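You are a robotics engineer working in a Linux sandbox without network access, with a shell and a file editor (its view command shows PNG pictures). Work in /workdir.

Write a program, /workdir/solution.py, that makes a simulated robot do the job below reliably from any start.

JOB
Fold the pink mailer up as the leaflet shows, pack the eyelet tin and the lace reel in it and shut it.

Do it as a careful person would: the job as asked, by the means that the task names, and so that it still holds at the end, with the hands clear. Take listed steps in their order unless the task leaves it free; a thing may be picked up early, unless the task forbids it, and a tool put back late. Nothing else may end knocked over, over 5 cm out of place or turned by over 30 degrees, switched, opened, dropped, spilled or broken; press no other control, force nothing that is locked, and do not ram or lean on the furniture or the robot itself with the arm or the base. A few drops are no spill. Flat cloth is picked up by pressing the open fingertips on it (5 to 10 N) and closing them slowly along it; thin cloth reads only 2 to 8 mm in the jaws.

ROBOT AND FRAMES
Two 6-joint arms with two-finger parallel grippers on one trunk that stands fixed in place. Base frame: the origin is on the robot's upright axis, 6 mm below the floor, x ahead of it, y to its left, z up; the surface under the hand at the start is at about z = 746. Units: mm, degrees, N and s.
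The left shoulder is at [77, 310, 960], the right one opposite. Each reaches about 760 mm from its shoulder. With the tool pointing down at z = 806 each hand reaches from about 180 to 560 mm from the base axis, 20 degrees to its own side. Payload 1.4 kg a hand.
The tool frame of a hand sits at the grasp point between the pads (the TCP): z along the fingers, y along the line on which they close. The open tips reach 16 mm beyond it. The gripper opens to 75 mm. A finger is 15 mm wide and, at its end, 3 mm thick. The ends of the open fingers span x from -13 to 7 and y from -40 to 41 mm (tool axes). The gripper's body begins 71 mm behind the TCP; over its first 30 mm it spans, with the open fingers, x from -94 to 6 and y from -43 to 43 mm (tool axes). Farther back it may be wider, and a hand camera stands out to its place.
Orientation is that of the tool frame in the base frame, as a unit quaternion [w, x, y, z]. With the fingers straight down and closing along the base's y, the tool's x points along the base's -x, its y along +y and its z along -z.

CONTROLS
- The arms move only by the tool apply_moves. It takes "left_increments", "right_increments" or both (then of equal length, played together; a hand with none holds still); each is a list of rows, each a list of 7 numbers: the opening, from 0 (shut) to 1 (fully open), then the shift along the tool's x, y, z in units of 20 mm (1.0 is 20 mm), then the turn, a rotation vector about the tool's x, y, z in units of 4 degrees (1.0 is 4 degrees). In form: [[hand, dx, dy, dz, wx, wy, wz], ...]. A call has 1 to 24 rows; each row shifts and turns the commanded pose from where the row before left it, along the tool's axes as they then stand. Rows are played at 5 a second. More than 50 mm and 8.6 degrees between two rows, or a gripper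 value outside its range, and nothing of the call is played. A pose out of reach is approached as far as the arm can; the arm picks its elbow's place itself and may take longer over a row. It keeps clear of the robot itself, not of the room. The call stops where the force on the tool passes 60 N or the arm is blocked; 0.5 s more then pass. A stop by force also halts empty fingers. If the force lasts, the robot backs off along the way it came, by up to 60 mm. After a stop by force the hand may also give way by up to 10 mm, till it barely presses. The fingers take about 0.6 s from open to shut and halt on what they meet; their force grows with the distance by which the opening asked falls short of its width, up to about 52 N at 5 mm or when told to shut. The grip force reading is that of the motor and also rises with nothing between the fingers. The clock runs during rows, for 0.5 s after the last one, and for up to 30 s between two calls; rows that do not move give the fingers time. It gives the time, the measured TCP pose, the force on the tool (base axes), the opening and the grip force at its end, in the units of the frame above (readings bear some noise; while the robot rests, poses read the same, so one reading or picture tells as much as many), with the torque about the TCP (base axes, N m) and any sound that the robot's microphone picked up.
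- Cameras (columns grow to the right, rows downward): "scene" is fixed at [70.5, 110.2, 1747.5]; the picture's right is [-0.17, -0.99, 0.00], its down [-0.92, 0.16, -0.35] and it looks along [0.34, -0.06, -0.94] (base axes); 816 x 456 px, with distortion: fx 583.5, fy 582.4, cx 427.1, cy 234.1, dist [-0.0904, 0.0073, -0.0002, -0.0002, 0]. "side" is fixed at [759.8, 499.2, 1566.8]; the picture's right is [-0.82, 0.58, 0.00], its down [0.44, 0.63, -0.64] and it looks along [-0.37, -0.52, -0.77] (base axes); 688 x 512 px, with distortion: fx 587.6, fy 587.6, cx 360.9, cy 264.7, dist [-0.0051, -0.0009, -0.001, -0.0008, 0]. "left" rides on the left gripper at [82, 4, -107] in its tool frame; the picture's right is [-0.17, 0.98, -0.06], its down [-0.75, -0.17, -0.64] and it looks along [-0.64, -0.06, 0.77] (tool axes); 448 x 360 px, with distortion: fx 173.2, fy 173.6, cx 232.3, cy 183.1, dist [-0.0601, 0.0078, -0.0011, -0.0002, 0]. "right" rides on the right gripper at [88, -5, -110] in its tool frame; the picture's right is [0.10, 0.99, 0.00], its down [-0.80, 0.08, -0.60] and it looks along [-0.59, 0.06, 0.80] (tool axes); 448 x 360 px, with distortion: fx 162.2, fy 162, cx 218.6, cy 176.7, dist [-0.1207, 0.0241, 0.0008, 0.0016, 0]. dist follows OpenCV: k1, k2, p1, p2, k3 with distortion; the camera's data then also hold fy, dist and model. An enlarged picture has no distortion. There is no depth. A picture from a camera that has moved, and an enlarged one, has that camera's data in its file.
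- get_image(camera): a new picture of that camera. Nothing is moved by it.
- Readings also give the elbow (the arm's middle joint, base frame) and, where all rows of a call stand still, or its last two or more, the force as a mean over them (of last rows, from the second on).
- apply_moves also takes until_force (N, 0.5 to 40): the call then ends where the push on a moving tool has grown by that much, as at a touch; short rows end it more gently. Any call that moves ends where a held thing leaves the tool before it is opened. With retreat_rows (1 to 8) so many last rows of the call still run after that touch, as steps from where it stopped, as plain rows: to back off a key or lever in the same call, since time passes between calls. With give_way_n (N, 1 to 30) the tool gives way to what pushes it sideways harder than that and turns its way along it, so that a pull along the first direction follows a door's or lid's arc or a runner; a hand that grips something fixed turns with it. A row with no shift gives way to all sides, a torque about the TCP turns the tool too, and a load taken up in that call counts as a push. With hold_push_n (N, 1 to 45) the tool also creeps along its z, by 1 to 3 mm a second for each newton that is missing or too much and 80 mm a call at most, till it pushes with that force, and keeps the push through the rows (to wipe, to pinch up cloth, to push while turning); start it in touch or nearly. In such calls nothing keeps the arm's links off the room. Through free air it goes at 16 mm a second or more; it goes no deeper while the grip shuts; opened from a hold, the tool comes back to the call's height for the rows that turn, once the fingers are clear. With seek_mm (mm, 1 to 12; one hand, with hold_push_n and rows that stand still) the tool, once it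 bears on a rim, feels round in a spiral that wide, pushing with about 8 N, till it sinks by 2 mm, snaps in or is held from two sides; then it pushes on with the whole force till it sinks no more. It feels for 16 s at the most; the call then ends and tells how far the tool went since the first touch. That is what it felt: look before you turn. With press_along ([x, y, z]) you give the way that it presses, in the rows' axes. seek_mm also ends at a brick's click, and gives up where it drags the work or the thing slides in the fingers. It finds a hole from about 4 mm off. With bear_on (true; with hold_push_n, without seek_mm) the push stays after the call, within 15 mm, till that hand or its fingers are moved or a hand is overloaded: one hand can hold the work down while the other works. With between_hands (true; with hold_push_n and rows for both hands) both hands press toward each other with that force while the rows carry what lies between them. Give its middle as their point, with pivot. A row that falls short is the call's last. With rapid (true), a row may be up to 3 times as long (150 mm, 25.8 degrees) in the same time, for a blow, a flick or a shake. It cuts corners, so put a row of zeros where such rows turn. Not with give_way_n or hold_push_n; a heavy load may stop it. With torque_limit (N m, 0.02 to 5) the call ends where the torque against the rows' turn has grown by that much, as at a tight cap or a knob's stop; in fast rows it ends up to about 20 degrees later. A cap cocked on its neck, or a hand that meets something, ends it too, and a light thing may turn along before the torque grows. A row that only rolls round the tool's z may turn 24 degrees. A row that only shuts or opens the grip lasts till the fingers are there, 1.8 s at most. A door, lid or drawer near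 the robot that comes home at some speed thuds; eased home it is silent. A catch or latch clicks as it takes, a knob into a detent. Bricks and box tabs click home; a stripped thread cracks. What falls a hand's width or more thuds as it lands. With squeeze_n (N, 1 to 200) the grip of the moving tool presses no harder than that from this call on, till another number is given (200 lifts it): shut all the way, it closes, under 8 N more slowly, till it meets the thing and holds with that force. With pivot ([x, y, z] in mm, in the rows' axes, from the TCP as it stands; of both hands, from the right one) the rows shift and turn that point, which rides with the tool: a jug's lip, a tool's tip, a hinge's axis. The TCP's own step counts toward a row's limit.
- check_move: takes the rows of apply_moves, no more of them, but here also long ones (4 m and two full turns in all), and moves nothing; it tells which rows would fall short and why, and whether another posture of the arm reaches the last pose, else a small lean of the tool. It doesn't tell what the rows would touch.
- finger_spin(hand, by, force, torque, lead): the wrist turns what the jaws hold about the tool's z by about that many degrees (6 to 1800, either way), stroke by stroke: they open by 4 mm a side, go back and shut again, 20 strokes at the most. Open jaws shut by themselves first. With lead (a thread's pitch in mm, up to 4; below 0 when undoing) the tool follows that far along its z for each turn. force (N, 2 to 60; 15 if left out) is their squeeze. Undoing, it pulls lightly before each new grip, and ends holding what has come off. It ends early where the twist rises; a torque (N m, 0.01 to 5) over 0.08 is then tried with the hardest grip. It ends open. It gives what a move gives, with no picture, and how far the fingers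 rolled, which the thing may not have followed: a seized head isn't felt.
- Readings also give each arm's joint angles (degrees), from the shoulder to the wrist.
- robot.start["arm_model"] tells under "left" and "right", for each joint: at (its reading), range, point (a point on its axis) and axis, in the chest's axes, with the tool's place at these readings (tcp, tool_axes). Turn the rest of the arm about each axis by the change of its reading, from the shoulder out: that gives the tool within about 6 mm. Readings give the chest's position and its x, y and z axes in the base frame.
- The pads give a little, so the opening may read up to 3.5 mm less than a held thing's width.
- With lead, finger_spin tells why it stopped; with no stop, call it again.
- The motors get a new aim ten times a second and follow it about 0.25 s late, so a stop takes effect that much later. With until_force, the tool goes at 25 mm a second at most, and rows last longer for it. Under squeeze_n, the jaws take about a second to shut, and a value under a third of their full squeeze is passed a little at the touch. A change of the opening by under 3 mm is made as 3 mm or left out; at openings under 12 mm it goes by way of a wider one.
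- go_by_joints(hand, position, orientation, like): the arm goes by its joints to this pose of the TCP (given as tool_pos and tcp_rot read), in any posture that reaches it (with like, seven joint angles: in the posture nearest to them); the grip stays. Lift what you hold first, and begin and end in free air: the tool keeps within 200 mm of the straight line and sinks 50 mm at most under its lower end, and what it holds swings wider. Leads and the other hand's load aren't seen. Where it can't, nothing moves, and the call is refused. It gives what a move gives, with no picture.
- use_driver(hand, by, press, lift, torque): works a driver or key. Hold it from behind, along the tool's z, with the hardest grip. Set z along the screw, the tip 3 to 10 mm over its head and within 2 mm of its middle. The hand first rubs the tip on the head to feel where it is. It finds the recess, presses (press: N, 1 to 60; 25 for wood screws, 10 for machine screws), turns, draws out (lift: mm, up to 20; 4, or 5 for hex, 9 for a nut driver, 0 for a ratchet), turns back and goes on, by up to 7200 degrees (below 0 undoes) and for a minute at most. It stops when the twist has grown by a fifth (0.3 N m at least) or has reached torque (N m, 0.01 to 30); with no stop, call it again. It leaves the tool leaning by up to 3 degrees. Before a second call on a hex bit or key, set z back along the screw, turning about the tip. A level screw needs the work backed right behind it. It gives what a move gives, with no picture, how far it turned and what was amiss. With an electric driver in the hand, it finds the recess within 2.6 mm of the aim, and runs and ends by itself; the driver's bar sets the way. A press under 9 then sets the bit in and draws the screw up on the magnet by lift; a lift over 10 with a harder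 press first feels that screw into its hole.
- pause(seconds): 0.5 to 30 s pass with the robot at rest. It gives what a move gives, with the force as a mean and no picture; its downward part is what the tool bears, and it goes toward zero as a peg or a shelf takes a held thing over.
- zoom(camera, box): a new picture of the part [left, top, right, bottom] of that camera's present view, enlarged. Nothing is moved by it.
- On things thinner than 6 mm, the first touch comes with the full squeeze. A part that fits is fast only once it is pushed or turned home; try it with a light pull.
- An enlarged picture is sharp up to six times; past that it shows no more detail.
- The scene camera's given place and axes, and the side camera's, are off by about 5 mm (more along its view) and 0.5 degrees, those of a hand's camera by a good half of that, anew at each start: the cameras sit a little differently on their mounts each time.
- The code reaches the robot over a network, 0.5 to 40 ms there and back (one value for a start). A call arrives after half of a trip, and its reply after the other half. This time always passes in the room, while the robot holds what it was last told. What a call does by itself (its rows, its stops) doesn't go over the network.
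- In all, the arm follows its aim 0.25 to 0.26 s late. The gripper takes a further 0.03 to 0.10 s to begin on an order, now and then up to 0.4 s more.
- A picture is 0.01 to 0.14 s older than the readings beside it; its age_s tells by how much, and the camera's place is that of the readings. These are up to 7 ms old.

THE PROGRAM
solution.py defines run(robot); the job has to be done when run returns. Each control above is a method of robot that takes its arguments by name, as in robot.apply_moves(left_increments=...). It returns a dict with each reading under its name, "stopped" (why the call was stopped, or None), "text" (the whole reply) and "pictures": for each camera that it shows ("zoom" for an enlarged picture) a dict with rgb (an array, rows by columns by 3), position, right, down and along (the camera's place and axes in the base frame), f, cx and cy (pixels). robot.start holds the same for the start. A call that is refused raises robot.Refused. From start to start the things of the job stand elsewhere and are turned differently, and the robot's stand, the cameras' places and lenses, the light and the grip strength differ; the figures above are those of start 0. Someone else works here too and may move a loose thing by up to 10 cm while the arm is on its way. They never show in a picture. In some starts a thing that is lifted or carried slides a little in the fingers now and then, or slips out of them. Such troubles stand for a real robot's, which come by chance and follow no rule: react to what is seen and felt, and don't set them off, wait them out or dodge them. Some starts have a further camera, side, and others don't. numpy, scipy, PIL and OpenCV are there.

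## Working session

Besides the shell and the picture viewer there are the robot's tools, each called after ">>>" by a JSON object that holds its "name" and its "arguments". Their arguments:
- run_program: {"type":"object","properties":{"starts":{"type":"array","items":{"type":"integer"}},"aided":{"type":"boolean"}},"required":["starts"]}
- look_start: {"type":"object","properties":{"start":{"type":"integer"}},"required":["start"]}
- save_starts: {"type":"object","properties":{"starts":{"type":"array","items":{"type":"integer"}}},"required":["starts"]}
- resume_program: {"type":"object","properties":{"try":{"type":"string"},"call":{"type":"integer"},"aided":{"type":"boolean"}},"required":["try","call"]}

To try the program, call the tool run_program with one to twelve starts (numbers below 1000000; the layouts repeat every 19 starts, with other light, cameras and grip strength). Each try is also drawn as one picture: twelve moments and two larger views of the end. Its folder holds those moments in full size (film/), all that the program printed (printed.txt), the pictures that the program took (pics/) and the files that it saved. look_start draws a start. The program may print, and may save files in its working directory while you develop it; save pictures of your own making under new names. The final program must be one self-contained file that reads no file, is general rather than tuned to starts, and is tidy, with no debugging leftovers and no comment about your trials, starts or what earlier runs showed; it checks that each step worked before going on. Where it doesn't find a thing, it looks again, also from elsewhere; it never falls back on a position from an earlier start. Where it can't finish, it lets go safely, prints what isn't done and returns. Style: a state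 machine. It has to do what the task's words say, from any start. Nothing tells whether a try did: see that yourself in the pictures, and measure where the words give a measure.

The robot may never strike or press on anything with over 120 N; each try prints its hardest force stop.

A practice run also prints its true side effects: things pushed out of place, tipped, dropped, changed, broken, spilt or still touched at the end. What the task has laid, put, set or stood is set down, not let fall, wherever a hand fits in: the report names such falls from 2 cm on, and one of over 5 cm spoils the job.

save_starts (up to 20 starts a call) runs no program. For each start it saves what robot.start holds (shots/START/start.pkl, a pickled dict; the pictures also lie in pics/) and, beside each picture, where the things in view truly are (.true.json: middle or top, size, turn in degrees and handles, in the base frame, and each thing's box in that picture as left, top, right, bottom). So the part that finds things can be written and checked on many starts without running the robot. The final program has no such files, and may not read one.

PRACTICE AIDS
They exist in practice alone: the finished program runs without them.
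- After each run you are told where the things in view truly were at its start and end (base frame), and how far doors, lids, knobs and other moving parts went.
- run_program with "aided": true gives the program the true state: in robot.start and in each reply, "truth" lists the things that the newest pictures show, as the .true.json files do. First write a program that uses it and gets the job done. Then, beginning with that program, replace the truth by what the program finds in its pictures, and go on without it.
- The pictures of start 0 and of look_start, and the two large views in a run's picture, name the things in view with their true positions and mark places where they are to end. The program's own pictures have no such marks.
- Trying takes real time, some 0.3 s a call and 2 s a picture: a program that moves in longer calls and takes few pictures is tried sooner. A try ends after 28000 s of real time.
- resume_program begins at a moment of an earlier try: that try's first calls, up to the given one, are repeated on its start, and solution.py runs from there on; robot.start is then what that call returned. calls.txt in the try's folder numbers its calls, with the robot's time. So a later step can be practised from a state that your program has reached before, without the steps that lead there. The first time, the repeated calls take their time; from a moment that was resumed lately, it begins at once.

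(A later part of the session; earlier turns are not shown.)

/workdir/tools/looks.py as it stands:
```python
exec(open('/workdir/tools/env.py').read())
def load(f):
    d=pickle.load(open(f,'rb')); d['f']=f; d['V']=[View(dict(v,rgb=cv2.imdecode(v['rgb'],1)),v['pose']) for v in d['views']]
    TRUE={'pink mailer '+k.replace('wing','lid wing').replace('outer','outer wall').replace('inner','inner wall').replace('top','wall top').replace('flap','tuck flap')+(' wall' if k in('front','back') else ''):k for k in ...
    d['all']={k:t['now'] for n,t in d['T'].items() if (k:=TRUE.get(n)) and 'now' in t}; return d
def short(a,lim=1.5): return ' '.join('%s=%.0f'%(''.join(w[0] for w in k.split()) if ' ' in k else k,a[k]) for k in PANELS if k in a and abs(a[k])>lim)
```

```bash
cd /workdir && sed -n 400,580p v/src150/h_fold.py; cat v/src150/j_lid.py
```

```text
    outer, top, inner = (job.angles[f'{arm.hand} {name}'] for name in ('outer', 'top', 'inner'))
    if top + inner < 75:
        way = [apply(inner_wall(arm, angle, top + max(angle - outer, 0) / 3, inner), spot)
               for angle in (outer - 10, *np.linspace(outer, 82, 5))]
    else:
        way = np.linspace((spot[0], 125 * s, 82), (spot[0], 35 * s, 82), 9)
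    arm.to(way[0] + 60 * EZ, *stance, pace=40)
    arm.to(way[0])
    job.body.play(squeeze_n=16)
    for place, push in zip(way[1:], np.linspace(0.8, 1.5, len(way) - 1)):
        arm.to(place, force=(0, -s * push, -0.5))


def play_against(job, arm):
    """Plays a hand's work on a side wall. The holding hand meets its push and, on the front wall, tells where the tray goes."""
    holder = job.other(arm)
    holder.to(force=holder.force @ holder.work[:3, :3] * (1, 0, 1) - arm.force @ arm.work[:3, :3] * EY, rows=len(arm.queue))
    job.body.play()
    if job.angles[holder.hand + ' outer'] > 80:
        follow(job, arm, holder)


def roll_side_wall(job, arm):
    """Rolls the inner wall over the ears with one finger, while the other keeps the outer wall upright."""
    s, back = arm.sign, 33
    spot = vec(-14, 192 * s, -CARD / 2)

    def roll(top, inner, lean, inward):
        pose = inner_wall(arm, 90, top, inner)
        tip = apply(pose, spot)
        grip = (82 - s * tip[1]) / cos(lean)
        rotation = across(arm, np.interp(tip[2], (10, 45), (28, back)), lean)
        arm.to(tip, rotation, (6.5, -s * grip / 2, 16), grip, (0, -inward * s, 2 * pose[2, 2]), 8, rows=2)

    stand_outer_wall(job, arm, spot, back)
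    for steps in ([(64, 8, 32, 2)], [(68, 10, 28, 2), (75, 18, 20, 1.5)],
                  [(80, 22, 19, 1.5), (85, 28, 17, 1), (88, 40, 14, 1), (86, 55, 10, 0), (84, 70, 7, 0), (78, 84, 4, 0)]):
        for step in steps:
            roll(*step)
        play_against(job, arm)
    if np.linalg.norm(arm.lag()) > 35:
        raise Trouble(f'the {arm.hand} inner wall does not roll in')


def close_side_wall(job, arm):
    """Pinches the outer and the inner wall together at their foot."""
    s, low = arm.sign, 9 + np.clip(arm.lag()[2], -4, 2)
    for squeeze in (26, 36, 46):
        arm.to((-12, 70 * s, low), across(arm, 25, 2), CORNER, 27, force=-EZ, rows=3)
        arm.to((-12, 72 * s, low), grip=0, rows=2)
        arm.to((-12, 74 * s, low + 5), across(arm, 25, 6), force=EZ, rows=6)
        job.body.play(squeeze_n=squeeze)
        if arm.holds(6, 10.5):
            return
    raise Trouble(f'the {arm.hand} walls do not close')


def heard_click(job, arm):
    if 'click' in job.body.news:
        job.clicked.add(arm.hand)
    return arm.hand in job.clicked


def draw_tab_in(job, arm):
    """Slides the fingers down the pinched walls, ever more loosely, till the inner wall's tab clicks into its slot."""
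    for squeeze, force in ((8, 16), (5, 20), (3, 20)):
        arm.to(rotation=across(arm, 25, 1), rows=2)
        arm.to(force=-force * EZ, rows=6)
        job.body.play(squeeze_n=squeeze)
        if heard_click(job, arm):
            break
    arm.to(arm.place(), rows=2)


def push_tab_in(job, arm):
    """Holds the walls loosely and leans the hand back till its palm bears on their top."""
    s, rotation = arm.sign, across(arm, 53, 1)
    arm.to((-12, 74 * s, 16), grip=13, rows=3)
    arm.to((31, 74 * s, 24), rotation, pace=6, swing=4)
    job.body.play(squeeze_n=200)
    arm.to(grip=0, rows=5)
    arm.to((31, 74 * s, 14), pace=3)
    arm.to(force=(2, 0, -16 - 4 * job.failures), rows=7)
    job.body.play(squeeze_n=5)
    arm.to(arm.place(), rows=3)


def turn_held(arm, point, angles):
    """Queues turning a hand about a point of the work; it keeps its push."""
    pose = about(vec(*point), angles) @ inverse(arm.work) @ arm.goal
    arm.to(apply(pose, arm.point), pose[:3, :3], force=arm.force @ arm.work[:3, :3], swing=4)


def hold_back_wall(job, holder, angle):
    """Holds the back wall up by its ear, and swings that out a little to make room for the other arm."""
    swing_back_wall(job, holder, job.angles['back'] - 38, 89)
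    turn_held(holder, (49, 75 * holder.sign, 0), -16 * holder.sign * EZ)
    job.body.play()
    job.glance(holder)
    reached = job.angles['back'] + job.angles['lid'] / 2
    if reached < 74:
        raise Trouble('the back wall has not come upright')
    turn_held(holder, (49, 0, 0), -np.clip(angle - reached, -10, 5) * EY)


def lock_side_wall(job, arm):
    """The other hand holds the back wall up or, where a locked side wall already does that, the front wall."""
    holder, s, short = job.other(arm), arm.sign, 7 if job.failures else 3
    if first := job.angles[holder.hand + ' outer'] < 80:
        hold_back_wall(job, holder, 89 - short)
    else:
        hold_front_wall(job, holder)
    job.clicked.discard(arm.hand)
    job.body.news = ''
    roll_side_wall(job, arm)
    if first:
        turn_held(holder, (49, 0, 0), -short * EY)
        job.angles['back'] = 89
    close_side_wall(job, arm)
    (push_tab_in if job.failures else draw_tab_in)(job, arm)
    for grip, height in ((36, 12), (50, 25), (74, 50), (74, 85)):
        arm.to((-12, 85 * s, height), across(arm, 25 + height / 12, height / 5), (6.5, s * grip / 2, 16), grip, pace=10, rows=2)
    arm.by((0, 60 * s, 40))
    job.stand_back(arm)
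    job.body.play()
    heard_click(job, arm)
    leave_pinch(holder)
    job.angles.update({arm.hand + ' outer': 90, arm.hand + ' top': 87, arm.hand + ' inner': 93})


def press_on_side_wall(job, arm, force):
    """Sets both fingertips on the top of a side wall, a little aside after a failure, and presses.

    They come down by short steps, each of which makes up for the lag after the one before.
    """
    def check(least_height):
        job.body.play()
        if arm.place()[2] < least_height:
            arm.to(arm.place() + (0, 8 * s, 20), rows=2)
            job.body.play()
            raise Trouble(f'the {arm.hand} fingers slipped off the side wall')

    s, lag = arm.sign, 0
    top = vec(-12, s * (75, 73.5, 76.5)[job.failures % 3], 61)
    for out, height in ((5, 22), (0, 14), (0, 7)):
        arm.to(top + lag + (0, s * out, height), pace=8)
        job.body.play()
        lag = arm.lag()
    arm.to(top + lag, force=-EZ, pace=3)
    check(54)
    arm.to(top + lag / 2, force=(0, -s, -force), rows=int(force / 3))
    check(42)


def press_tab_home(job, arm):
    """Seats a side wall's tab in its slot by pressing on the wall's top."""
    holder, beside = job.other(arm), ((-15, 155 * arm.sign, 95), along(arm, 20, 15))
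    if held := job.angles[holder.hand + ' outer'] < 20:
        hold_back_wall(job, holder, 89)
    job.body.news = ''
    arm.to(*beside, TIP, 24, pace=40)
    arm.to((-11, 92 * arm.sign, 88), along(arm, 3))
    press_on_side_wall(job, arm, 32 if job.failures else 24)
    heard_click(job, arm)
    arm.to(rows=3)
    arm.by(15 * EZ, pace=8)
    arm.to(*beside)
    job.stand_back(arm)
    job.body.play()
    if held:
        leave_pinch(holder)


# ---------------------------------------------------------------- shutting the lid

ON_FLAP = vec(241, 12, -CARD / 2)


def on_lid(job, panel, point, **angles):
    return apply(panel_poses({**job.angles, **angles})[panel], point)


def take_lid(job, arm, panel, hold, out):
    """Pinches the standing lid, or its flap, from above."""
    rotation = along(arm, out, job.angles['back'] + job.angles['lid'] + job.angles['flap'] - 90)
    arm.to(on_lid(job, panel, (275, 130 * arm.sign, 0)), rotation, PINCH, 60, pace=40)
    arm.to(on_lid(job, panel, hold + (30, 22 * arm.sign, 0)))
    arm.to(on_lid(job, panel, hold), pace=15)
    job.body.play(squeeze_n=200)
    pinch(job.body, arm, None, 22)


def fold_wing(job, arm):
    """Folds a wing in. The one beside the reel, where there is more room, is folded so far that the tuck flap will
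    stop against it: a flap that is bent farther loses the spring by which it holds the lid."""
    holder, s = job.other(arm), arm.sign
    gap = 10 if s * job.packed.get('lace reel', 0) > 0 else 14
    take_lid(job, holder, 'lid', vec(197, 44 * holder.sign, 0), 38)
    job.angles['lid'] = 90 - job.angles['back']
    holder.to(on_lid(job, 'lid', (197, 44 * holder.sign, 0)), along(holder, 38), force=-3 * EZ, rows=3)
    sweep_flat(job, arm, on_lid(job, 'lid', (153, 67 * s, 0)), s * EY, -EX, 33, along(arm, 58), gap)
    job.stand_back(arm)
    job.body.play()
    leave_pinch(holder)
    job.angles[arm.hand + ' wing'] = 100


def hold_side_wall(job, arm):
    """Holds the tray down by the top of a side wall. The rear finger keeps farther out, clear of the wing's way."""
    arm.to((-11, 110 * arm.sign, 95), turn(4 * arm.sign * EZ) @ along(arm, 70), CORNER, 54, pace=40)
    press_on_side_wall(job, arm, 17)


def leave_side_wall(arm):
    arm.to(rows=3)
    arm.by((0, 30 * arm.sign, 25))


def crease_flap(job):
    """Pinches the tuck flap from above and turns it forward while the lid stays upright."""
    body, arm, holder = job.body, job.right, job.left
    hold, upright = vec(240, -25, 0), 90 - job.angles['back']

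    def take(lid, flap, **how):
        arm.to(on_lid(job, 'flap', hold, lid=upright + lid, flap=flap), along(arm, 30, lid + flap), **how)
        brace(holder, arm)

    hold_side_wall(job, holder)
    take_lid(job, arm, 'flap', hold, 30)
    for angle in np.linspace(job.angles['flap'], 88, 14):
        take(-angle / 11, angle, force=min(angle / 20, 1.2) * EX)
    body.play()
    body.pause(SETTING_TIME)
    for angle in (75, 65, 55, 50):
        take(0, angle)
    arm.to(grip=45, rows=3)
    arm.by(-60 * arm.goal[:3, 2] @ arm.work[:3, :3])
    arm.by(-70 * EY)
    body.play()
    leave_side_wall(holder)
    job.angles.update(lid=upright, flap=50)


def straddle(arm, lid, flap, slack=0, rear=False):
    """The move that puts one fingertip on the flap and the other, the rear one, behind the lid."""
    poses = panel_poses({'back': 90, 'lid': lid, 'flap': flap})
    lean = max(lid - 45, -10)
    tip, normal, jaws = apply(poses['flap'], ON_FLAP), poses['lid'][:3, 2], vec(cos(lean), 0, sin(lean))
    grip = slack + (apply(poses['lid'], ON_FLAP) - tip) @ normal / (jaws @ normal)
    return dict(place=tip + rear * grip * jaws, rotation=along(arm, 35, lean),
                point=(6.5, (rear - 0.5) * arm.sign * grip, 16), grip=grip, pace=10)


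def lid_axes(lid):
    """The ways from the finger on the flap toward the lid's hinge and onward round it."""
    return vec((sin(lid + 22), -cos(lid + 22)), (0, 0), (-cos(lid + 22), -sin(lid + 22)))


def tuck_flap(job):
    """Bends the flap in, takes the corner of lid and flap between the fingers, and leads the flap behind the front wall."""
    body, arm, holder = job.body, job.right, job.left
    hold_side_wall(job, holder)
    first = on_lid(job, 'flap', ON_FLAP)
    arm.to(first + (0, 150 * arm.sign, 40), along(arm, 35, -10), (6.5, -20 * arm.sign, 16), 40, pace=40)
    arm.to(first + (8, 0, 16))
    body.play(squeeze_n=200)
    bend = [(np.interp(share, (0, 0.45), (job.angles['lid'] + job.angles['back'] - 90, 35)),
             np.interp(share, (0, 0.45, 1), (job.angles['flap'], 80, 122)),
             np.interp(share, (0, 0.7, 1), (3, 8, 3))) for share in np.linspace(0, 1, 19)]
    lead(job, arm, [straddle(arm, *step) for step in bend], [lid_axes(lid) for lid, *_ in bend], vec(3, 1.5))
    arm.to(**straddle(arm, 35, 122), force=arm.force @ arm.work[:3, :3], rows=4)
    angles = range(35, 69, 3)
    lead(job, arm, [straddle(arm, lid, 122, rear=True) for lid in angles], [lid_axes(lid) for lid in angles], vec(2.5, 2.2))
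    shut_lid(job, arm, angles[-1])


def ease_off_lid(arm):
    """Queues lifting the fingers so slowly that the lid gains no swing."""
    arm.to(rows=5)
    arm.by(21 * EZ, pace=1)
    arm.by(90 * EZ)


def shut_lid(job, arm, start):
    """Takes the one finger off the flap and the holding hand out of the wing's way, and presses the lid shut."""
    holder, rear = job.other(arm), (6.5, arm.sign * arm.grip / 2, 16)
    spot = apply(inverse(job.mailer @ panel_poses({'back': 90, 'lid': start})['lid']) @ arm.goal, rear)

    def press(*steps):
        for lid, lean, grip in steps:
            arm.to(on_lid(job, 'lid', spot, back=90, lid=lid), along(arm, 35, lean), (6.5, arm.sign * grip / 2, 16), grip,
                   force=-(lid - 48) / 4 * EZ, rows=2)
        job.body.play()

    holder.to(force=-12 * EZ, rows=6)
    press((start, 16, 57), (start, 8, 60), (71, 2, 66))
    leave_side_wall(holder)
    job.body.play()
    press((76, -2, 74), (83, -4, 74), (90, -6, 74))
    job.body.pause(SETTING_TIME)
    ease_off_lid(arm)
    job.angles.update(lid=91, flap=89)


def press_lid_home(job):
    arm = job.right
    arm.to((-20, 130 * arm.sign, 110), along(arm, 20), CORNER, 30, pace=40)
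    arm.to((-20, 0, 85))
    arm.to((-20, 0, 62), force=-2 * EZ, pace=5)
    arm.to(force=-12 * EZ, rows=4)
    job.body.play()
    ease_off_lid(arm)
    job.angles['lid'] = 91


def open_lid(job):
    """Pushes the lid back up by the edge of its flap, where the flap has missed the tray."""
    arm, holder = job.right, job.left

    def edge(lid):
        return on_lid(job, 'flap', (260.5, 10, 0), lid=lid) - (4, 0, 12)

    hold_side_wall(job, holder)
    start = job.angles['lid']
    arm.to(edge(start) + (-20, 130 * arm.sign, 30), along(arm, 45), CORNER, 0, pace=40)
    arm.to(edge(start) - 14 * EX)
    job.body.play()
    for lid in np.linspace(start, -8, 14):
        arm.to(edge(lid), force=(2, 0, 1))
    job.body.play()
    job.body.pause(SETTING_TIME)
    arm.to(edge(20))
    arm.by((-30, 130 * arm.sign, 0))
    job.body.play()
    leave_side_wall(holder)
    job.angles['lid'] = 10
```

```bash
cd /workdir && cat dbg/dbg.py; cat tools/front.py; cat x/t302.py; ls runs | tail -30
```

```text
# ======== debugging wrapper ========
import pickle, time, traceback, sys
np.set_printoptions(precision=1,suppress=True,linewidth=200)
_print=print
def print(*a,**k):
    with open('log.txt','a') as f: _print(*a,file=f,**k)
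TRUE={'pink mailer '+k.replace('wing','lid wing').replace('outer','outer wall').replace('inner','inner wall').replace('top','wall top').replace('flap','tuck flap')+(' wall' if k in('front','back') else ''):k for k in PANELS}
def short(a,lim=1.5): return ' '.join(('%s=%.1f' if k in CFG.get('exact',()) else '%s=%.0f')%(''.join(w[0] for w in k.split()) if ' ' in k else k,a[k]) for k in PANELS if k in a and abs(a[k])>lim)
class Count:
    def __init__(s,robot): s.robot=robot; s.start=robot.start; s.n=0; s.Refused=robot.Refused; s.T={}; s.new={}; s.t=0; s.W=None; s.note(robot.start); s.trace=(); s.side=None
    def note(s,r):
        s.t=r.get('t',s.t)
        for t in r.get('truth',[]):
            if 'now' in t or 'now' not in s.T.get(t['name'],{}): s.T[t['name']]=s.new[t['name']]=t
        ex=[l for l in r.get('text','').split('\n') if l and not l.startswith(('stops so far','t:','left_','right_','chest')) and 'joints allow' not in l]
        if ex and s.n and 'pictures' not in r or ex and not r.get('pictures'): print('  TEXT',s.n,[e[:150] for e in ex])
    def __getattr__(s,k):
        f=getattr(s.robot,k)
        def g(**kw): s.n+=1; r=f(**kw); s.note(r); return r
        return g
    def angles(s,new=False): return {k:t['now'] for n,t in (s.new if new else s.T).items() if (k:=TRUE.get(n)) and 'now' in t}
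    def pose(s,name='pink mailer'):
        m=s.T[name]; return (np.eye(4) if s.W is None else s.W)@frame(turn(EZ*(m['yaw']+90*(name=='pink mailer'))),m['centre'])
def side_zoom(job,half=150,p=(20,0,50)):
    R=job.robot; box=apply(job.mailer,vec(*p)+half*np.array([(1,0,0),(-1,0,0),(0,1,0),(0,-1,0),(0,0,1),(0,0,-1)]))
    if R.side is None: job.scene(box)
    else: R.zoom(camera='side',box=R.side.box_round(box))
def peek(job,cams=('left','right'),tag=''):
    R=job.robot
    if cams: R.new={}
    for c in cams:
        if c=='side': side_zoom(job,*CFG.get('zoom',()))
        else: R.get_image(camera=c)
    if 'pink mailer' in R.T:
        d=inverse(job.mailer)@R.pose(); print('     ==',tag,R.n,d[:3,3].round(),'%.0f'%turn_of(d[:3,:3])[2],R.T['pink mailer']['tilt'] or '',short(R.angles(True)))
_play=Body.play
def play(s,**o):
    f=traceback.extract_stack()[-2]; k=CFG.get('fine',{}).get(f.name)
    while k and max(len(a.queue) for a in s.arms.values())>k:
        keep={h:(a.queue[k:],a.goal,a.force) for h,a in s.arms.items()}
        for a in s.arms.values(): a.queue=a.queue[:k]
        _play(s,**o); o={}; print('  fine',*['%s %s w%.0f'%(h[0],a.place().round(),a.width) for h,a in s.arms.items()],end=''); peek(JOB,['side'])
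        for h,a in s.arms.items(): a.queue=keep[h][0]
    mv=[a for a in s.arms.values() if a.queue]; _play(s,**o)
    if s.robot.trace and mv:
        f=traceback.extract_stack()[-2]
        if f.name=='look': return
        fm=lambda v,k='%.0f':','.join(k%x for x in v)
        print(f.name[:8],*['%s %s off %s F %s w%.0f |'%(a.hand[0],fm(a.place()+a.lag()),fm(-a.lag()),fm(a.force@a.work[:3,:3],'%.1f'),a.width) for a in mv],end='')
        peek(JOB,[mv[0].hand if c=='own' else OTHER[mv[0].hand] if c=='other' else c for c in s.robot.trace])
Body.play=play
_vinit=View.__init__
VIEWS=[]
def vinit(s,picture,pose): _vinit(s,picture,pose); s.picture=picture; VIEWS.append(s); del VIEWS[:-3]
View.__init__=vinit
def pack_view(v): return dict(v.picture,rgb=cv2.imencode('.png',v.picture['rgb'])[1],pose=v.pose)
def slim(v): return v and dict(v.picture,rgb=v.picture['rgb'].shape,pose=v.pose)
def fat(d): return d and View(dict(d,rgb=np.zeros(d['rgb'],'u1')),d['pose'])
_see=Job.see_mailer
def see(job,moved,*arms):
    R=job.robot; R.new={}
    if R.T or CFG.get('sides'): side_zoom(job,130)
    VIEWS.clear(); pose,ang,match,above=_see(job,moved,*arms); views=VIEWS[:]; aided='pink mailer' in R.T
    pickle.dump(dict(views=[pack_view(v) for v in views],moved=moved,angles=dict(job.angles),seen=job.seen,mailer=job.mailer,true=R.angles(True) if aided else ang,pose=R.pose() if aided else pose,T=R.T,W=R.W,things={k:t and tuple(t) for k,t in job.things.items()}),open('look_%03d.pkl'%R.n,'wb'))
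    txt='  see %d (%.0f,%.0f,%.0f) %s'%(R.n,*pose[:2,3],turn_of(pose[:3,:3])[2],short({k:a for k,a in ang.items() if k in moved or abs(a-job.angles[k])>6},-1))
    if aided:
        d=inverse(pose)@R.pose(); bad={k:a for k,a in R.angles(True).items() if abs(a-ang[k])>6 and k.split()[-1] not in('top','inner')}
        if bad: txt+=' TRUE '+short(bad,-1)
        if np.hypot(*d[:2,3])>2.6 or abs(d[1,0])>.03 or R.T['pink mailer']['tilt']: txt+=' POSE %s %.0f tilt %s'%(d[:3,3].round(),turn_of(d[:3,:3])[2],R.T['pink mailer']['tilt'])
    print(txt+' MATCH %.2f'%match*int(match<.8 and len(arms)>1)); return pose,ang,match,above
Job.see_mailer=see
_find=find_thing
def tell(R,name,t): print('  thing',R.n,name[-4:],*(['%.2f'%t.match,t.place[:2].round(),'%.0f'%t.yaw,*(['err',e.round()] if name in R.T and np.hypot(*(e:=(t.place-R.pose(name)[:3,3])[:2]))>3 else [])] if t else ['LOST']))
def find_thing(view,table,name,*near):
    t=_find(view,table,name,*near)
    if near and near[1]<100: tell(JOB.robot,name,t)
    return t
_look=Job.look
def look(job,*a):
    _look(job,*a); R=job.robot; old=R.__dict__.get('things',{})
    for name,t in job.things.items():
        if name not in old or bool(t)!=bool(old[name]) or t and np.linalg.norm(t.place-old[name].place)>5: tell(R,name,t)
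    R.things=dict(job.things)
Job.look=look
_choose=choose
def choose(options,cost,margin):
    t=time.process_time(); o,m=_choose(options,cost,margin); f=traceback.extract_stack()[-2].name
    if f=='way_to' or any(g.name=='preparations' for g in traceback.extract_stack()) and f!='best_spot': return o,m
    print('  choose',f,'(%.0f,%.0f,%.0f)'%(*o[:2,3],turn_of(o[:3,:3])[2]) if f=='best_spot' else '%s h%.0f l%.0f w%.0f a%.0f'%o[:5] if isinstance(o,Grasp) else '%s h%.0f l%.0f w%.0f a%.0f'%o[0][:5]+' to %s %.0f'%(o[1][:2],o[3]) if f=='set_aside' else getattr(o,'hand',o),'m=%.0f %.0fs'%(m,time.process_time()-t)); return o,m
def mark(job,name):
    R=job.robot; T=job.table
    d=dict(job={k:v for k,v in job.__dict__.items() if k not in('robot','body','left','right','overview','table','things')},things={k:t and tuple(t) for k,t in job.things.items()},table=T and (T.height,*(cv2.imencode('.png',m.astype('u1'))[1] for m in (T.clutter,T.from_edge<0))),overview=slim(job.overview),side=slim(R.side),arms={h:a.__dict__ for h,a in job.body.arms.items()},R=dict(n=R.n,T=R.T,W=R.W),name=name)
    pickle.dump(d,open('mark_%03d.pkl'%R.n,'wb')); print('MARK',R.n,name,'t=%.0f'%R.t)
def restore(d,R):
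    job=Job.__new__(Job); job.clicked={h for h in HANDS if d['job']['angles'][h+' outer']>80}; job.tries=Counter(); job.failures=0; job.held=None; job.missed_at=np.zeros(3); job.match=1; job.seen=dict(d['job']['angles']); job.__dict__.update(d['job']); job.robot=R; R.__dict__.update(d['R']); job.overview=fat(d['overview']); R.side=fat(d['side'])
    job.things={k:t and Thing(*t) for k,t in d['things'].items()}; T=job.table=Table.__new__(Table); T.height=d['table'][0]; T.clutter,off=(cv2.imdecode(m,0) for m in d['table'][1:]); T.from_clutter,T.from_edge=distance_from(T.clutter),distance_from(off)
    b=job.body=Body.__new__(Body); b.robot=R; b.news=''; b.arms={h:Arm.__new__(Arm) for h in HANDS}
    for h in HANDS: b.arms[h].__dict__.update(d['arms'][h])
    job.left,job.right=b.left,b.right=b.arms.values(); return job
class Stop(BaseException): pass
def hit(name,keys): return any(k in name for k in keys)
_perform=perform
def perform(job,name,*a):
    R=job.robot; mark(job,name)
    if hit(name,CFG.get('stop',())): raise Stop
    R.trace=CFG.get('cams',('own',)) if hit(name,CFG.get('trace',())) else ()
    _perform(job,name,*a)
    if hit(name,CFG.get('once',())): mark(job,'end'); raise Stop
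_let_go=let_go
def let_go(job):
    print('TROUBLE',job.left.width,job.right.width,[(f.name,f.line[:70]) for f in traceback.extract_tb(sys.exc_info()[2])[1:] if f.name not in('to','add','by','play','<lambda>')]); _let_go(job)
_set=Job.set_mailer
def set_mailer(job,pose):
    R=job.robot; first=job.mailer is None; _set(job,pose)
    if first and 'pink mailer' in R.T: R.W=None; R.W=job.mailer@inverse(R.pose()); print('W',R.W[:3,3],pose[:3,3],'%.0f'%turn_of(pose[:3,:3])[2])
Job.set_mailer=set_mailer
def run(robot):
    global JOB
    R=Count(robot)
    if RESUME:
        job=restore(min(map(pickle.loads,RESUME),key=lambda d:sum(abs(d['arms'][h]['read']-reading(robot.start,h)).sum() for h in HANDS)),R)
    else:
        job=Job(R); p=robot.start['pictures'].get('side'); R.side=p and View(p,camera_pose(p))
    if RESUME and CFG.get('fresh',1): job.tries=Counter()
    JOB=job; job.angles.update(CFG.get('angles',{}))
    try: work(job); mark(job,'end'); _print('left:',states_left(job)[:1],short(R.angles()))
    except Stop: pass
_fit=fit_arm
def fit_arm(*a):
    m=_fit(*a); print('fit',a[0].hand,m[1],m[0][0][0]); return m
exec(open('/workdir/tools/looks.py').read())
import re,os
for r in sorted(glob.glob('/workdir/runs/1[2-5]*_start*/log.txt')):
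    L=open(r).read().split('MARK '); d=os.path.dirname(r); out=[]
    for blk in L[1:]:
        name=blk.split('\n')[0]; sees=re.findall(r'  see (\d+) \((\S+)\)',blk)
        if not sees or not os.path.exists(f:='%s/look_%03d.pkl'%(d,int(sees[-1][0]))): continue
        if 'stand the front' in name or 'lock the left' in name or 'raise the left outer' in name:
            D=load(f); m=re.search(r'  see \d+ \S+ [^T\n]*front=(\d+)',blk)
            if 'stand' in name: out.append('at %s stand %.0f seen %s |'%(sees[-1][1],D['all'].get('front',-1),m and m[1]))
            elif 'raise' in name: out.append('pre %.0f |'%D['all'].get('front',-1))
            else: out.append('lock %s lo%.0f lt%.0f'%('CLICK'*('click' in blk),D['all'].get('left outer',-1),D['all'].get('left top',-1)))
    if len(out)>1: print(d[14:].replace('start',''),*out)
def run(robot):
    global JOB
    R=Count(robot); T0=dict(R.T)
    job=restore(pickle.loads(RESUME[0]),R); JOB=job; R.T.update(T0); job.failures=2; b=job.body
    b.take(dict(robot.start,text=''))
    def locate(): peek(job,('side',)); job.set_mailer(frame(R.pose()[:3,:3],(*R.pose()[:2,3],job.mailer[2,3])))
    locate()
    for a in b.arms.values():
        a.aim=a.read; a.commanded=b.settle(a); a.point=CORNER if a.hand=='left' else PINCH; a.grip=0
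    b.forget_moves(); arm=job.left; s=1
    for grip, height in ((36, 12), (50, 25), (74, 50), (74, 85)):
        arm.to((-12, 85 * s, height), across(arm, 25 + height / 12, height / 5), (6.5, s * grip / 2, 16), grip, pace=10, rows=2)
    arm.by((0, 60 * s, 40)); job.stand_back(arm); b.play(); leave_pinch(job.right)
    job.angles.update({'left top':38,'left inner':62}); job.look(LEFT['inner wall'].moves)
    job.tries['lock the left inner wall']=1; job.tries['lock the right inner wall']=1
    try: work(job)
    except Stop: pass
146_start297
146_start298
146_start299
149_start232
149_start265
149_start274
149_start290
149_start291
149_start293
149_start298
150_start291
150_start300
150_start301
150_start302
150_start303
150_start304
150_start305
150_start306
150_start307
150_start308
150_start309
150_start310
151_start291
151_start302
152_start302
153_start302
154_start302
155_start302
156_start302
157_start302
```

```bash
cd /workdir && timeout 500 python3 tools/front.py 2>&1 | tail -60; grep -n "MARK\|see \|TROUBLE" runs/151_start302/log.txt | head -70
```

```text
127_191 at 423,-31,1 stand 82 seen 83 | pre 87 | lock CLICK lo90 lt82
127_193 at 407,-71,11 stand 83 seen 83 | pre 86 | lock  lo49 lt52 lock  lo90 lt74
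127_194 at 420,-29,0 stand 85 seen 85 | pre 87 | lock  lo90 lt78
127_196 at 419,-28,-5 stand 82 seen 83 | pre 87 | lock  lo90 lt77
127_197 at 414,-68,0 stand 84 seen 84 | pre 86 | lock  lo90 lt79
127_199 at 411,-73,11 stand 84 seen 84 | pre 86 | lock  lo90 lt79
127_200 at 427,-17,-3 stand 83 seen 83 | pre 87 | lock  lo90 lt78
127_201 at 401,-70,0 stand 83 seen 84 | pre 87 | lock  lo90 lt79
127_202 at 421,-33,-0 stand 83 seen 84 | pre 86 | lock  lo90 lt79
127_203 at 411,-10,-0 stand 83 seen 84 | pre 87 | lock  lo90 lt77
127_205 at 410,-51,0 stand 84 seen 84 | pre 87 | lock  lo90 lt78
128_195 at 421,-29,1 stand 84 seen 84 | pre 87 | lock  lo90 lt79
128_200 at 430,-31,0 stand 82 seen 82 | pre 87 | lock  lo90 lt77
128_209 at 437,-13,0 stand 83 seen 82 | pre 87 | lock  lo90 lt77
128_211 at 419,-75,0 stand 83 seen 84 | pre 87 | lock  lo90 lt76
128_214 at 418,-29,-0 stand 82 seen 82 | pre 87 | lock CLICK lo90 lt80
128_217 at 433,29,-9 stand 83 seen 84 | pre 86 | lock  lo90 lt77
128_219 at 430,-11,0 stand 83 seen 83 | pre 87 | lock  lo90 lt77
128_224 at 409,-49,-0 stand 58 seen 61 | at 408,-49,-0 stand 83 seen 86 | pre 86 | lock CLICK lo90 lt81
128_225 at 423,-29,1 stand 82 seen 82 | pre 86 | lock CLICK lo90 lt80
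128_226 at 423,-30,6 stand 83 seen 83 | pre 87 | lock CLICK lo90 lt80
128_227 at 419,-32,0 stand 84 seen 84 | pre 88 | lock CLICK lo90 lt82
130_232 at 419,-30,2 stand 82 seen 82 | pre 87 | lock  lo90 lt78
134_240 at 432,-33,-0 stand 82 seen 82 | pre 86 | lock  lo90 lt79
141_252 at 424,-33,1 stand 83 seen 82 | pre 86 | lock  lo90 lt78
141_253 at 408,-28,-5 stand 83 seen 84 | pre 86 | lock  lo90 lt77
141_254 at 411,-68,-6 stand 83 seen 84 | pre 87 | lock  lo90 lt76
141_255 at 401,30,-9 stand 82 seen 82 | pre 87 | lock  lo90 lt78
141_256 at 413,-71,9 stand 84 seen 84 | pre 86 | lock  lo90 lt77
141_257 at 431,-50,-0 stand 83 seen 82 | pre 87 | lock  lo90 lt78
141_258 at 419,-31,-0 stand 83 seen 83 | pre 87 | lock CLICK lo90 lt82
141_259 at 411,-32,5 stand 83 seen 83 | pre 86 | lock  lo90 lt79
141_260 at 398,11,4 stand 82 seen 81 | pre 87 | lock  lo90 lt77
141_261 at 413,-33,1 stand 83 seen 84 | pre 87 | lock  lo90 lt77
141_262 at 397,-49,0 stand 84 seen 84 | pre 87 | lock  lo90 lt78
141_263 at 423,-29,0 stand 81 seen 81 | pre 87 | lock  lo90 lt78
145_260 at 409,-30,-5 stand 82 seen 80 | pre 87 | lock  lo90 lt78
145_269 at 401,-94,5 stand 85 seen 83 | pre 86 | lock  lo48 lt51 lock CLICK lo90 lt84
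149_232 at 419,-33,3 stand 80 seen 80 | pre 87 | lock  lo90 lt76
149_265 at 424,-51,1 stand 83 seen 84 | pre 86 | lock  lo90 lt78
149_274 at 434,27,-10 stand 82 seen 81 | pre 85 | lock CLICK lo90 lt83
149_290 at 440,-19,3 stand 80 seen 81 | pre 86 | lock  lo90 lt77
149_293 at 425,28,-4 stand 82 seen 82 | pre 86 | lock  lo90 lt76
149_298 at 401,8,6 stand 82 seen 82 | pre 87 | lock  lo90 lt77
151_291 at 423,-44,-4 stand 82 seen 83 | pre 87 | lock CLICK lo90 lt80
151_302 at 434,-53,6 stand 80 seen 80 | pre 86 | lock  lo90 lt77
1:MARK 0 find the blank t=0
5:  see 58 (395,77,-5) 
8:MARK 58 fold a first ear t=59
10:  see 76 (396,75,-5) lbe=109 rbe=2
12:MARK 76 shift the mailer t=104
14:  see 84 (369,-48,-0) lbe=95
15:MARK 84 calibrate anew t=124
18:  see 139 (369,-48,-0) 
19:MARK 139 fold the right back ear t=184
20:  see 157 (370,-48,0) rbe=102
21:MARK 157 raise the back wall t=229
22:  see 168 (369,-50,-1) back=23 rbe=94
23:MARK 168 raise the back wall t=263
24:  see 180 (368,-51,-1) back=37 flap=12
25:MARK 180 lift the front wall t=297
26:  see 191 (385,-50,-0) base=-2 front=48 back=36
27:MARK 191 steady the back wall t=334
28:  see 202 (383,-55,-2) back=40 TRUE lbe=86
30:MARK 202 move the lace reel aside t=369
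33:  see 213 (384,-55,-2) 
36:MARK 213 shift the mailer t=397
38:  see 221 (428,-50,5) 
39:MARK 221 stand the front wall up t=418
40:  see 240 (434,-53,6) front=80
41:MARK 240 fold the right front ear t=459
42:  see 260 (436,-52,6) front=80 rfe=103
43:MARK 260 fold the left front ear t=508
44:  see 278 (435,-55,6) front=80 lfe=103
45:MARK 278 raise the left outer wall t=556
46:  see 295 (434,-57,5) lo=48 lt=61 li=-5
47:MARK 295 lock the left inner wall t=598
52:  see 306 (427,-56,9) back=87 TRUE rbe=78 POSE [2. 1. 3.] -0 tilt 4
62:  see 329 (421,-54,6) back=79 lo=89 lt=73 li=122 TRUE rbe=82
63:MARK 329 press the left tab home t=645
64:  see 336 (421,-50,6) back=89 TRUE lw=-1 rbe=74
66:  see 347 (418,-50,7) front=88 back=89 rbe=84
67:MARK 347 raise the right outer wall t=681
68:  see 364 (416,-49,7) rbe=98 ro=55 rt=19 ri=38 TRUE lfe=90
69:MARK 364 lock the right inner wall t=721
70:  see 382 (416,-46,7) back=89 ro=91 rt=87 ri=22 TRUE lfe=89 rfe=90
71:MARK 382 press the right tab home t=765
73:  see 393 (416,-46,7) back=90 TRUE rfe=90 rbe=89
74:MARK 393 pack the eyelet tin t=787
77:  see 407 (416,-46,7)  TRUE rfe=90 rbe=89
78:MARK 407 pack the lace reel t=815
81:  see 421 (416,-45,7)  TRUE rfe=90 rbe=89
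83:MARK 421 fold the left wing t=842
84:  see 440 (418,-45,7) lw=111 TRUE lbe=89 lw=98 rfe=90 rbe=89
85:MARK 440 fold the right wing t=887
86:  see 460 (419,-46,8) rw=102 TRUE lbe=89 lw=98 rfe=90 rbe=89
88:MARK 460 shift the mailer t=934
90:  see 469 (392,-9,-0) lw=119 TRUE lw=98 rbe=89
91:MARK 469 crease the tuck flap t=955
101:  see 493 (389,-5,1) flap=54 TRUE lw=98 rbe=89
102:MARK 493 shut the lid t=994
```

```bash
cd /workdir && cut -c1-200 runs/157_start302/log.txt | head -50; echo; cut -c1-200 runs/156_start302/log.txt | head -40; sed -n 1,236p src/d_arm.py
```

```text
     ==  296 [-6.  9.  1.] -8 1 front=77 back=84 lbe=90 lo=90 lt=62 li=118 rfe=102 rbe=72
  see 304 (404,-53,4) back=46 lo=49 lt=44 li=68
  thing 304 reel 0.92 [ 520. -310.] -1 err [  1. -15.]
  thing 304  tin 0.77 [595. 222.] 173
  choose best_spot (410,-30,0) m=10 0s
MARK 304 shift the mailer t=805
  choose shift_mailer ('right', None) m=10 0s
  see 313 (412,-30,-0) front=78
MARK 313 lock the left inner wall t=829
take_bac r 56,-71,48 off 0,3,2 F 0.0,0.0,0.0 w30 |     ==  315 [1. 0. 0.] -0  front=76 back=45 lbe=90 lt=35 rfe=102 rbe=82
pinch r 56,-75,48 off 1,2,0 F 0.0,0.0,0.0 w2 |     ==  317 [1. 3. 0.] -0  front=76 back=45 lbe=90 lt=35 rfe=102 rbe=90
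swing_ba r 21,-75,40 off -3,-1,-1 F -0.8,-0.0,-0.6 w2 |     ==  319 [-2. -1.  0.] 1  front=75 back=87 lfe=87 lbe=90 lt=35 rfe=102 rbe=90
hold_bac r 22,-83,40 off -2,2,-1 F -0.8,-0.0,-0.6 w2 |     ==  321 [-4.  1.  0.] 3  front=75 back=88 lbe=90 lt=35 rfe=102 rbe=76
  see 324 (408,-29,2) back=89 TRUE rbe=76
stand_ou l 26,125,82 off 0,1,-0 F 0.0,0.0,0.0 w74 | r 28,-84,42 off -2,2,-1 F -0.8,0.0,-0.6 w2 |     ==  326 [ 0. -0.  0.] 1  back=81 lbe=90 lo=52 lt=35 li=70 rfe=102 rbe=76
play_aga l 26,29,80 off -4,2,-6 F -0.0,-2.0,-1.9 w63 | r 28,-84,42 off -2,4,-1 F -0.8,2.0,-0.6 w2 |     ==  328 [-3. -0.  0.] 2  back=81 lfe=87 lbe=90 lo=83 lt=35 li=70 rfe=102 rbe=78
play_aga l 26,26,62 off -3,2,-5 F -0.0,-1.5,-2.0 w60 | r 28,-84,42 off -2,3,-0 F -0.8,1.5,-0.6 w2 |     ==  330 [-3. -0.  0.] 2  back=81 lfe=88 lbe=90 lo=83 lt=37 li=72 rfe=102 rbe=78
play_aga l 26,56,19 off -1,-4,0 F 0.0,0.0,-0.6 w25 | r 28,-84,42 off -2,1,-1 F -0.8,-0.0,-0.6 w2 |     ==  332 [-2. -1.  0.] 1  back=80 lfe=89 lbe=90 lo=89 lt=54 li=106 rfe=102 rbe=77
close_si l 28,74,14 off -1,3,-2 F 0.0,0.0,1.0 w9 | r 23,-84,39 off -3,5,-1 F -0.8,-0.0,-0.6 w2 |     ==  334 [-2.  4.  1.] 1  back=88 lfe=90 lbe=90 lo=90 lt=60 li=120 rfe=102 rbe=76
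probe l -37,74,64 off 1,3,1 F 0.0,0.0,-24.0 w12 |     ==  336 [ 2. -3.  1.] 1 1 back=87 lfe=90 lbe=90 lo=90 lt=58 li=120 rfe=102 rbe=78
probe l -37,74,64 off 2,2,1 F 0.0,0.0,-24.0 w9 |     ==  338 [ 2. -5.  0.] 1  back=88 lfe=90 lbe=90 lo=90 lt=60 li=119 rfe=102 rbe=78
probe r -20,-190,95 off -1,-1,1 F 0.0,0.0,0.0 w0 |     ==  340 [ 2. -5.  0.] 1  front=77 back=88 lfe=90 lbe=90 lo=90 lt=61 li=118
probe r 60,-130,85 off 2,-2,1 F 0.0,0.0,0.0 w0 |     ==  344 [ 2. -5.  0.] 1  front=78 back=80 lfe=90 lbe=90 lo=90 lt=63 li=117 rbe=82
hold_fro r -58,-40,40 off 1,0,1 F 0.0,0.0,0.0 w46 |     ==  348 [ 2. -5.  0.] 1  front=78 back=79 lfe=90 lbe=90 lo=90 lt=64 li=116 rfe=102 rbe=82
pinch r -49,-40,41 off 2,0,0 F 0.0,0.0,0.0 w3 |     ==  350 [ 2. -6.  0.] 1  front=90 back=80 lfe=90 lbe=90 lo=90 lt=69 li=111 rfe=102 rbe=82
hold_fro r -49,-40,41 off 0,-1,-2 F 0.0,0.0,-8.0 w3 |     ==  352 [ 2. -6.  0.] 1  front=90 back=80 lfe=90 lbe=90 lo=90 lt=69 li=111 rfe=102 rbe=82

     ==  296 [-6.  9.  1.] -8 1 front=77 back=84 lbe=90 lo=90 lt=62 li=118 rfe=102 rbe=72
  see 304 (401,-55,5) back=45 lo=51 lt=29 li=82 rw=6 TRUE rbe=82
  thing 304 reel 0.92 [ 520. -310.] -1 err [  1. -15.]
  thing 304  tin 0.77 [595. 222.] 173


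# ---------------------------------------------------------------- moving the arms

TIP = vec(0, 0, 16)
NO_FORCE = vec(0, 0, 0)
STIFFNESS = vec(80, 80, 80, 10, 10, 10)
FRICTION = vec(0.23, 0.23, 0.23, 0.42, 0.45, 0.38)
DROOP = vec(0, 0.015, 0.015, 0, 0, 0)
LINK_MASSES = (1.4, 0.9, 0.46, 0.4, 0.7)
CHEST_ROOM = 22


class Trouble(Exception):
    """A step can't go on as planned."""


def reading(reply, hand):
    w, x, y, z = reply[hand + '_tcp_rot']
    return frame(Rotation.from_quat([x, y, z, w]).as_matrix(), reply[hand + '_tool_pos'])


def blend(first, last, share, point=TIP):
    """A pose between two others, with the given point of the tool on a straight line."""
    rotation = first[:3, :3] @ turn(share * turn_of(first[:3, :3].T @ last[:3, :3]))
    return frame(rotation, (1 - share) * apply(first, point) + share * apply(last, point) - rotation @ point)


def rows_between(first, last, millimetres, degrees):
    step = inverse(first) @ last
    return int(np.ceil(max(np.linalg.norm(step[:3, 3]) / millimetres, np.linalg.norm(turn_of(step[:3, :3])) / degrees)))


def joint_torques(places, axes, point, force):
    return (np.cross(point - places, force) * axes).sum(1) / 1000


def weight_torques(hand, q):
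    pose, places, axes = chain(hand, q)
    middles = [*(places[1:4] + places[2:5]) / 2, places[4], apply(pose, (-44, 0, -90))]
    return sum(joint_torques(places, axes, middle, -9.81 * mass * EZ) * (np.arange(6) <= link)
               for link, (middle, mass) in enumerate(zip(middles, LINK_MASSES), 1))


def error_causes(hand, q, lag=np.zeros(6)):
    """What parts the true joint angles from their readings: offset, sag, play under weight, play when driven."""
    weight = weight_torques(hand, q)
    return np.array([np.ones(6), weight, np.tanh(weight / 0.05), np.tanh(lag / 0.1)])


class Arm:
    """One arm, its calibration and the moves that are queued for it."""

    def __init__(self, hand, start):
        self.hand, self.sign = hand, SIGN[hand]
        self.errors, self.stand = np.zeros((4, 6)), np.eye(4)
        self.read = self.commanded = self.aim = self.goal = reading(start, hand)
        self.mount = inverse(self.read) @ camera_pose(start['pictures'][hand])
        self.width = self.grip = min(start[hand + '_gripper_width'], 75)
        self.q, self.lead = joints_for(hand, self.read)[0], np.zeros(6)
        self.work, self.point, self.force = np.eye(4), TIP, NO_FORCE
        self.queue = []

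    def joints(self):
        """The joint readings and the causes of their errors."""
        q = joints_for(self.hand, self.read)[0]
        return q, error_causes(self.hand, q, joints_for(self.hand, self.commanded)[0] - q)

    def pose(self):
        q, causes = self.joints()
        return self.stand @ chain(self.hand, q + (self.errors * causes).sum(0))[0]

    def place(self):
        """Where the tool's working point is, in the frame of the work."""
        return apply(inverse(self.work) @ self.pose(), self.point)

    def lag(self):
        return apply(inverse(self.work) @ self.goal, self.point) - self.place()

    def joints_at(self, pose):
        """Joint angles for a pose, and how far they and their readings stay inside their limits."""
        q, room = joints_for(self.hand, inverse(self.stand) @ pose)
        return q, min(room, *(q - self.errors[0] - JOINT_LOW), *(JOINT_HIGH - q + self.errors[0]))

    def holds(self, least, most):
        return least < self.width < most

    def balls(self, q):
        middles, radii = arm_balls(self.hand, q)
        return apply(self.stand, middles), radii

    def joints_near(self, pose):
        """Joint angles for a pose; at the end of its reach the hand leans a little toward the shoulder."""
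        tip = apply(pose, self.point)
        axis = unit(np.cross(tip - (60, 300 * self.sign, 0), EZ))
        for lean in np.arange(0, 12, 0.5):
            q, room = self.joints_at(about(tip, lean * axis) @ pose)
            if room > 0:
                return q
        raise Trouble(f'the {self.hand} arm does not reach')

    def to(self, place=None, rotation=None, point=None, grip=None, force=NO_FORCE, pace=25, swing=7, rows=1):
        """Queues a straight move of the working point in the frame of the work, pushing with a force at its end."""
        self.point = self.point if point is None else vec(*point)
        self.grip = self.grip if grip is None else grip
        now = inverse(self.work) @ self.goal
        place = apply(now, self.point) if place is None else vec(*place)
        rotation = now[:3, :3] if rotation is None else rotation
        first, last = self.goal, self.work @ frame(rotation, place - rotation @ self.point)
        before, after = self.force, self.work[:3, :3] @ vec(*force)
        count = max(rows, rows_between(first, last, pace, swing))
        for share in np.arange(1, count + 1) / count:
            self.add(blend(first, last, share, self.point), before + share * (after - before), pace >= 40 and share < 1)

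    def by(self, shift, **how):
        self.to(apply(inverse(self.work) @ self.goal, self.point) + shift, **how)

    def read_joints(self, q):
        """What the joints read where they truly have these angles, and the torques of the arm's weight."""
        causes = error_causes(self.hand, q)
        return q - (self.errors * causes).sum(0), causes[1]

    def yielding(self, q, point, force):
        """How far the soft joints give way when a point of the tool pushes with a force."""
        pose, places, axes = chain(self.hand, q)
        return np.degrees(joint_torques(places, axes, apply(pose, point), force) / STIFFNESS)

    def add(self, goal, force, on_the_way):
        """Queues the command under which the arm comes to a pose and pushes there. A mere way may bend round the chest."""
        q, weight = self.read_joints(self.joints_near(goal))
        friction = FRICTION + 0.055 * abs(weight)
        self.lead = np.clip(self.lead + 8 * (q - self.q), -friction, friction)
        for share in (1, 0.8, 0.6, 0.3, 0):
            aim = q + self.lead + self.yielding(q, self.point, force * (share, share, 1)) - DROOP * weight
            aim = np.clip(aim, JOINT_LOW + 0.5, JOINT_HIGH - 0.5)
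            if chest_gap(arm_balls(self.hand, aim, self.grip)) > CHEST_ROOM:
                self.goal, self.force, self.q = goal, force, q
                self.queue.append((chain(self.hand, aim)[0], self.grip, q))
                return
        if not on_the_way:
            raise Trouble(f'the {self.hand} hand would come too near the chest')
        self.add(frame(origin=(4, 0, 4)) @ goal, force, True)

    def row(self, aim, grip):
        step = inverse(self.commanded) @ aim
        self.commanded = aim
        return [float(np.clip(grip / 75, 0, 1)), *step[:3, 3] / 20, *turn_of(step[:3, :3]) / 4]


class Body:
    """Both arms and the calls that move them."""

    def __init__(self, robot):
        self.robot = robot
        self.arms = {hand: Arm(hand, robot.start) for hand in HANDS}
        self.left, self.right = self.arms.values()
        self.news = ''

    def take(self, reply):
        self.news += reply['text']
        for hand, arm in self.arms.items():
            arm.read, arm.width = reading(reply, hand), reply[hand + '_gripper_width']

    def pause(self, seconds):
        self.take(self.robot.pause(seconds=seconds))

    def check_apart(self):
        paths = [[arm.balls(2 * q - arm.read_joints(q)[0]) for *_, q in arm.queue or [(arm.q,)]] for arm in self.arms.values()]
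        for row in range(max(map(len, paths))):
            if arm_gap(*(path[min(row, len(path) - 1)] for path in paths)) < -4:
                raise Trouble('the arms would meet')

    def play(self, loaded=False, **options):
        """Plays the queued moves of both arms together, and goes on where card slipped or an arm fell a little short."""
        self.check_apart()
        shortfall = 0
        while self.left.queue or self.right.queue:
            moving = [arm for arm in self.arms.values() if arm.queue]
            rows, steps = {arm.hand: [] for arm in moving}, []
            for step in range(max(len(arm.queue) for arm in moving)):
                targets = [(arm, arm.commanded, *arm.queue[min(step, len(arm.queue) - 1)][:2]) for arm in moving]
                count = max(1, *(rows_between(first, last, 45, 8.4) for _, first, last, _ in targets))
                if len(steps) + count > 24:
                    break
                steps += [step] * count
                for arm, first, last, grip in targets:
                    rows[arm.hand] += [arm.row(blend(first, last, (k + 1) / count), grip) for k in range(count)]
            reply = self.robot.apply_moves(**{hand + '_increments': rows[hand] for hand in rows}, **options)
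            self.take(reply)
            short = re.search(r'out of reach.*short by ([\d.]+) mm', reply['text'])
            stop = re.search(r'row (\d+)', reply['stopped'] or short and short[0] or '')
            played = steps[min(int(stop[1]), len(steps)) - 1 if stop else -1] + 1
            for arm in moving:
                arm.aim, arm.queue = arm.queue[:played][-1][0], arm.queue[played:]
            if reply['stopped'] or short:
                options = {}
                for arm in self.arms.values():
                    arm.commanded = arm.read if reply['stopped'] else self.settle(arm)
                    arm.queue = arm.queue or [(arm.aim, arm.grip, arm.q)]
                if reply['stopped'] and (loaded or 'left the tool' not in reply['stopped']):
                    raise Trouble(reply['stopped'])
                shortfall += float(short[1]) + 3 if short else 0
                if shortfall > 40:
                    raise Trouble('an arm falls short of its aim')

    def settle(self, arm):
        """Makes the pose where a hand is its commanded one, and gives that."""
        pose = arm.read
        x, y, z, w = Rotation.from_matrix(pose[:3, :3]).as_quat()
        try:
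            self.take(self.robot.go_by_joints(hand=arm.hand, position=pose[:3, 3].tolist(), orientation=[w, x, y, z]))
        except self.robot.Refused:
            return arm.aim
        return pose

    def forget_moves(self):
        for arm in self.arms.values():
            arm.queue, arm.goal, arm.force, arm.q = [], arm.pose(), NO_FORCE, arm.joints()[0]


def sin(degrees):
    return np.sin(np.radians(degrees))


def cos(degrees):
    return np.cos(np.radians(degrees))


def across(arm, back=0, out=0):
    """The jaws close along y, the camera is toward the robot; the hand leans back and out to its own side."""
    return turn(-arm.sign * out * EX) @ turn(-back * EY) @ DOWN


def along(arm, out=0, back=0):
    """The jaws close along x, the camera is on the outside; the hand leans out to its own side and back."""
    return turn(-back * EY) @ turn(-arm.sign * out * EX) @ turn(-arm.sign * 90 * EZ) @ DOWN
```

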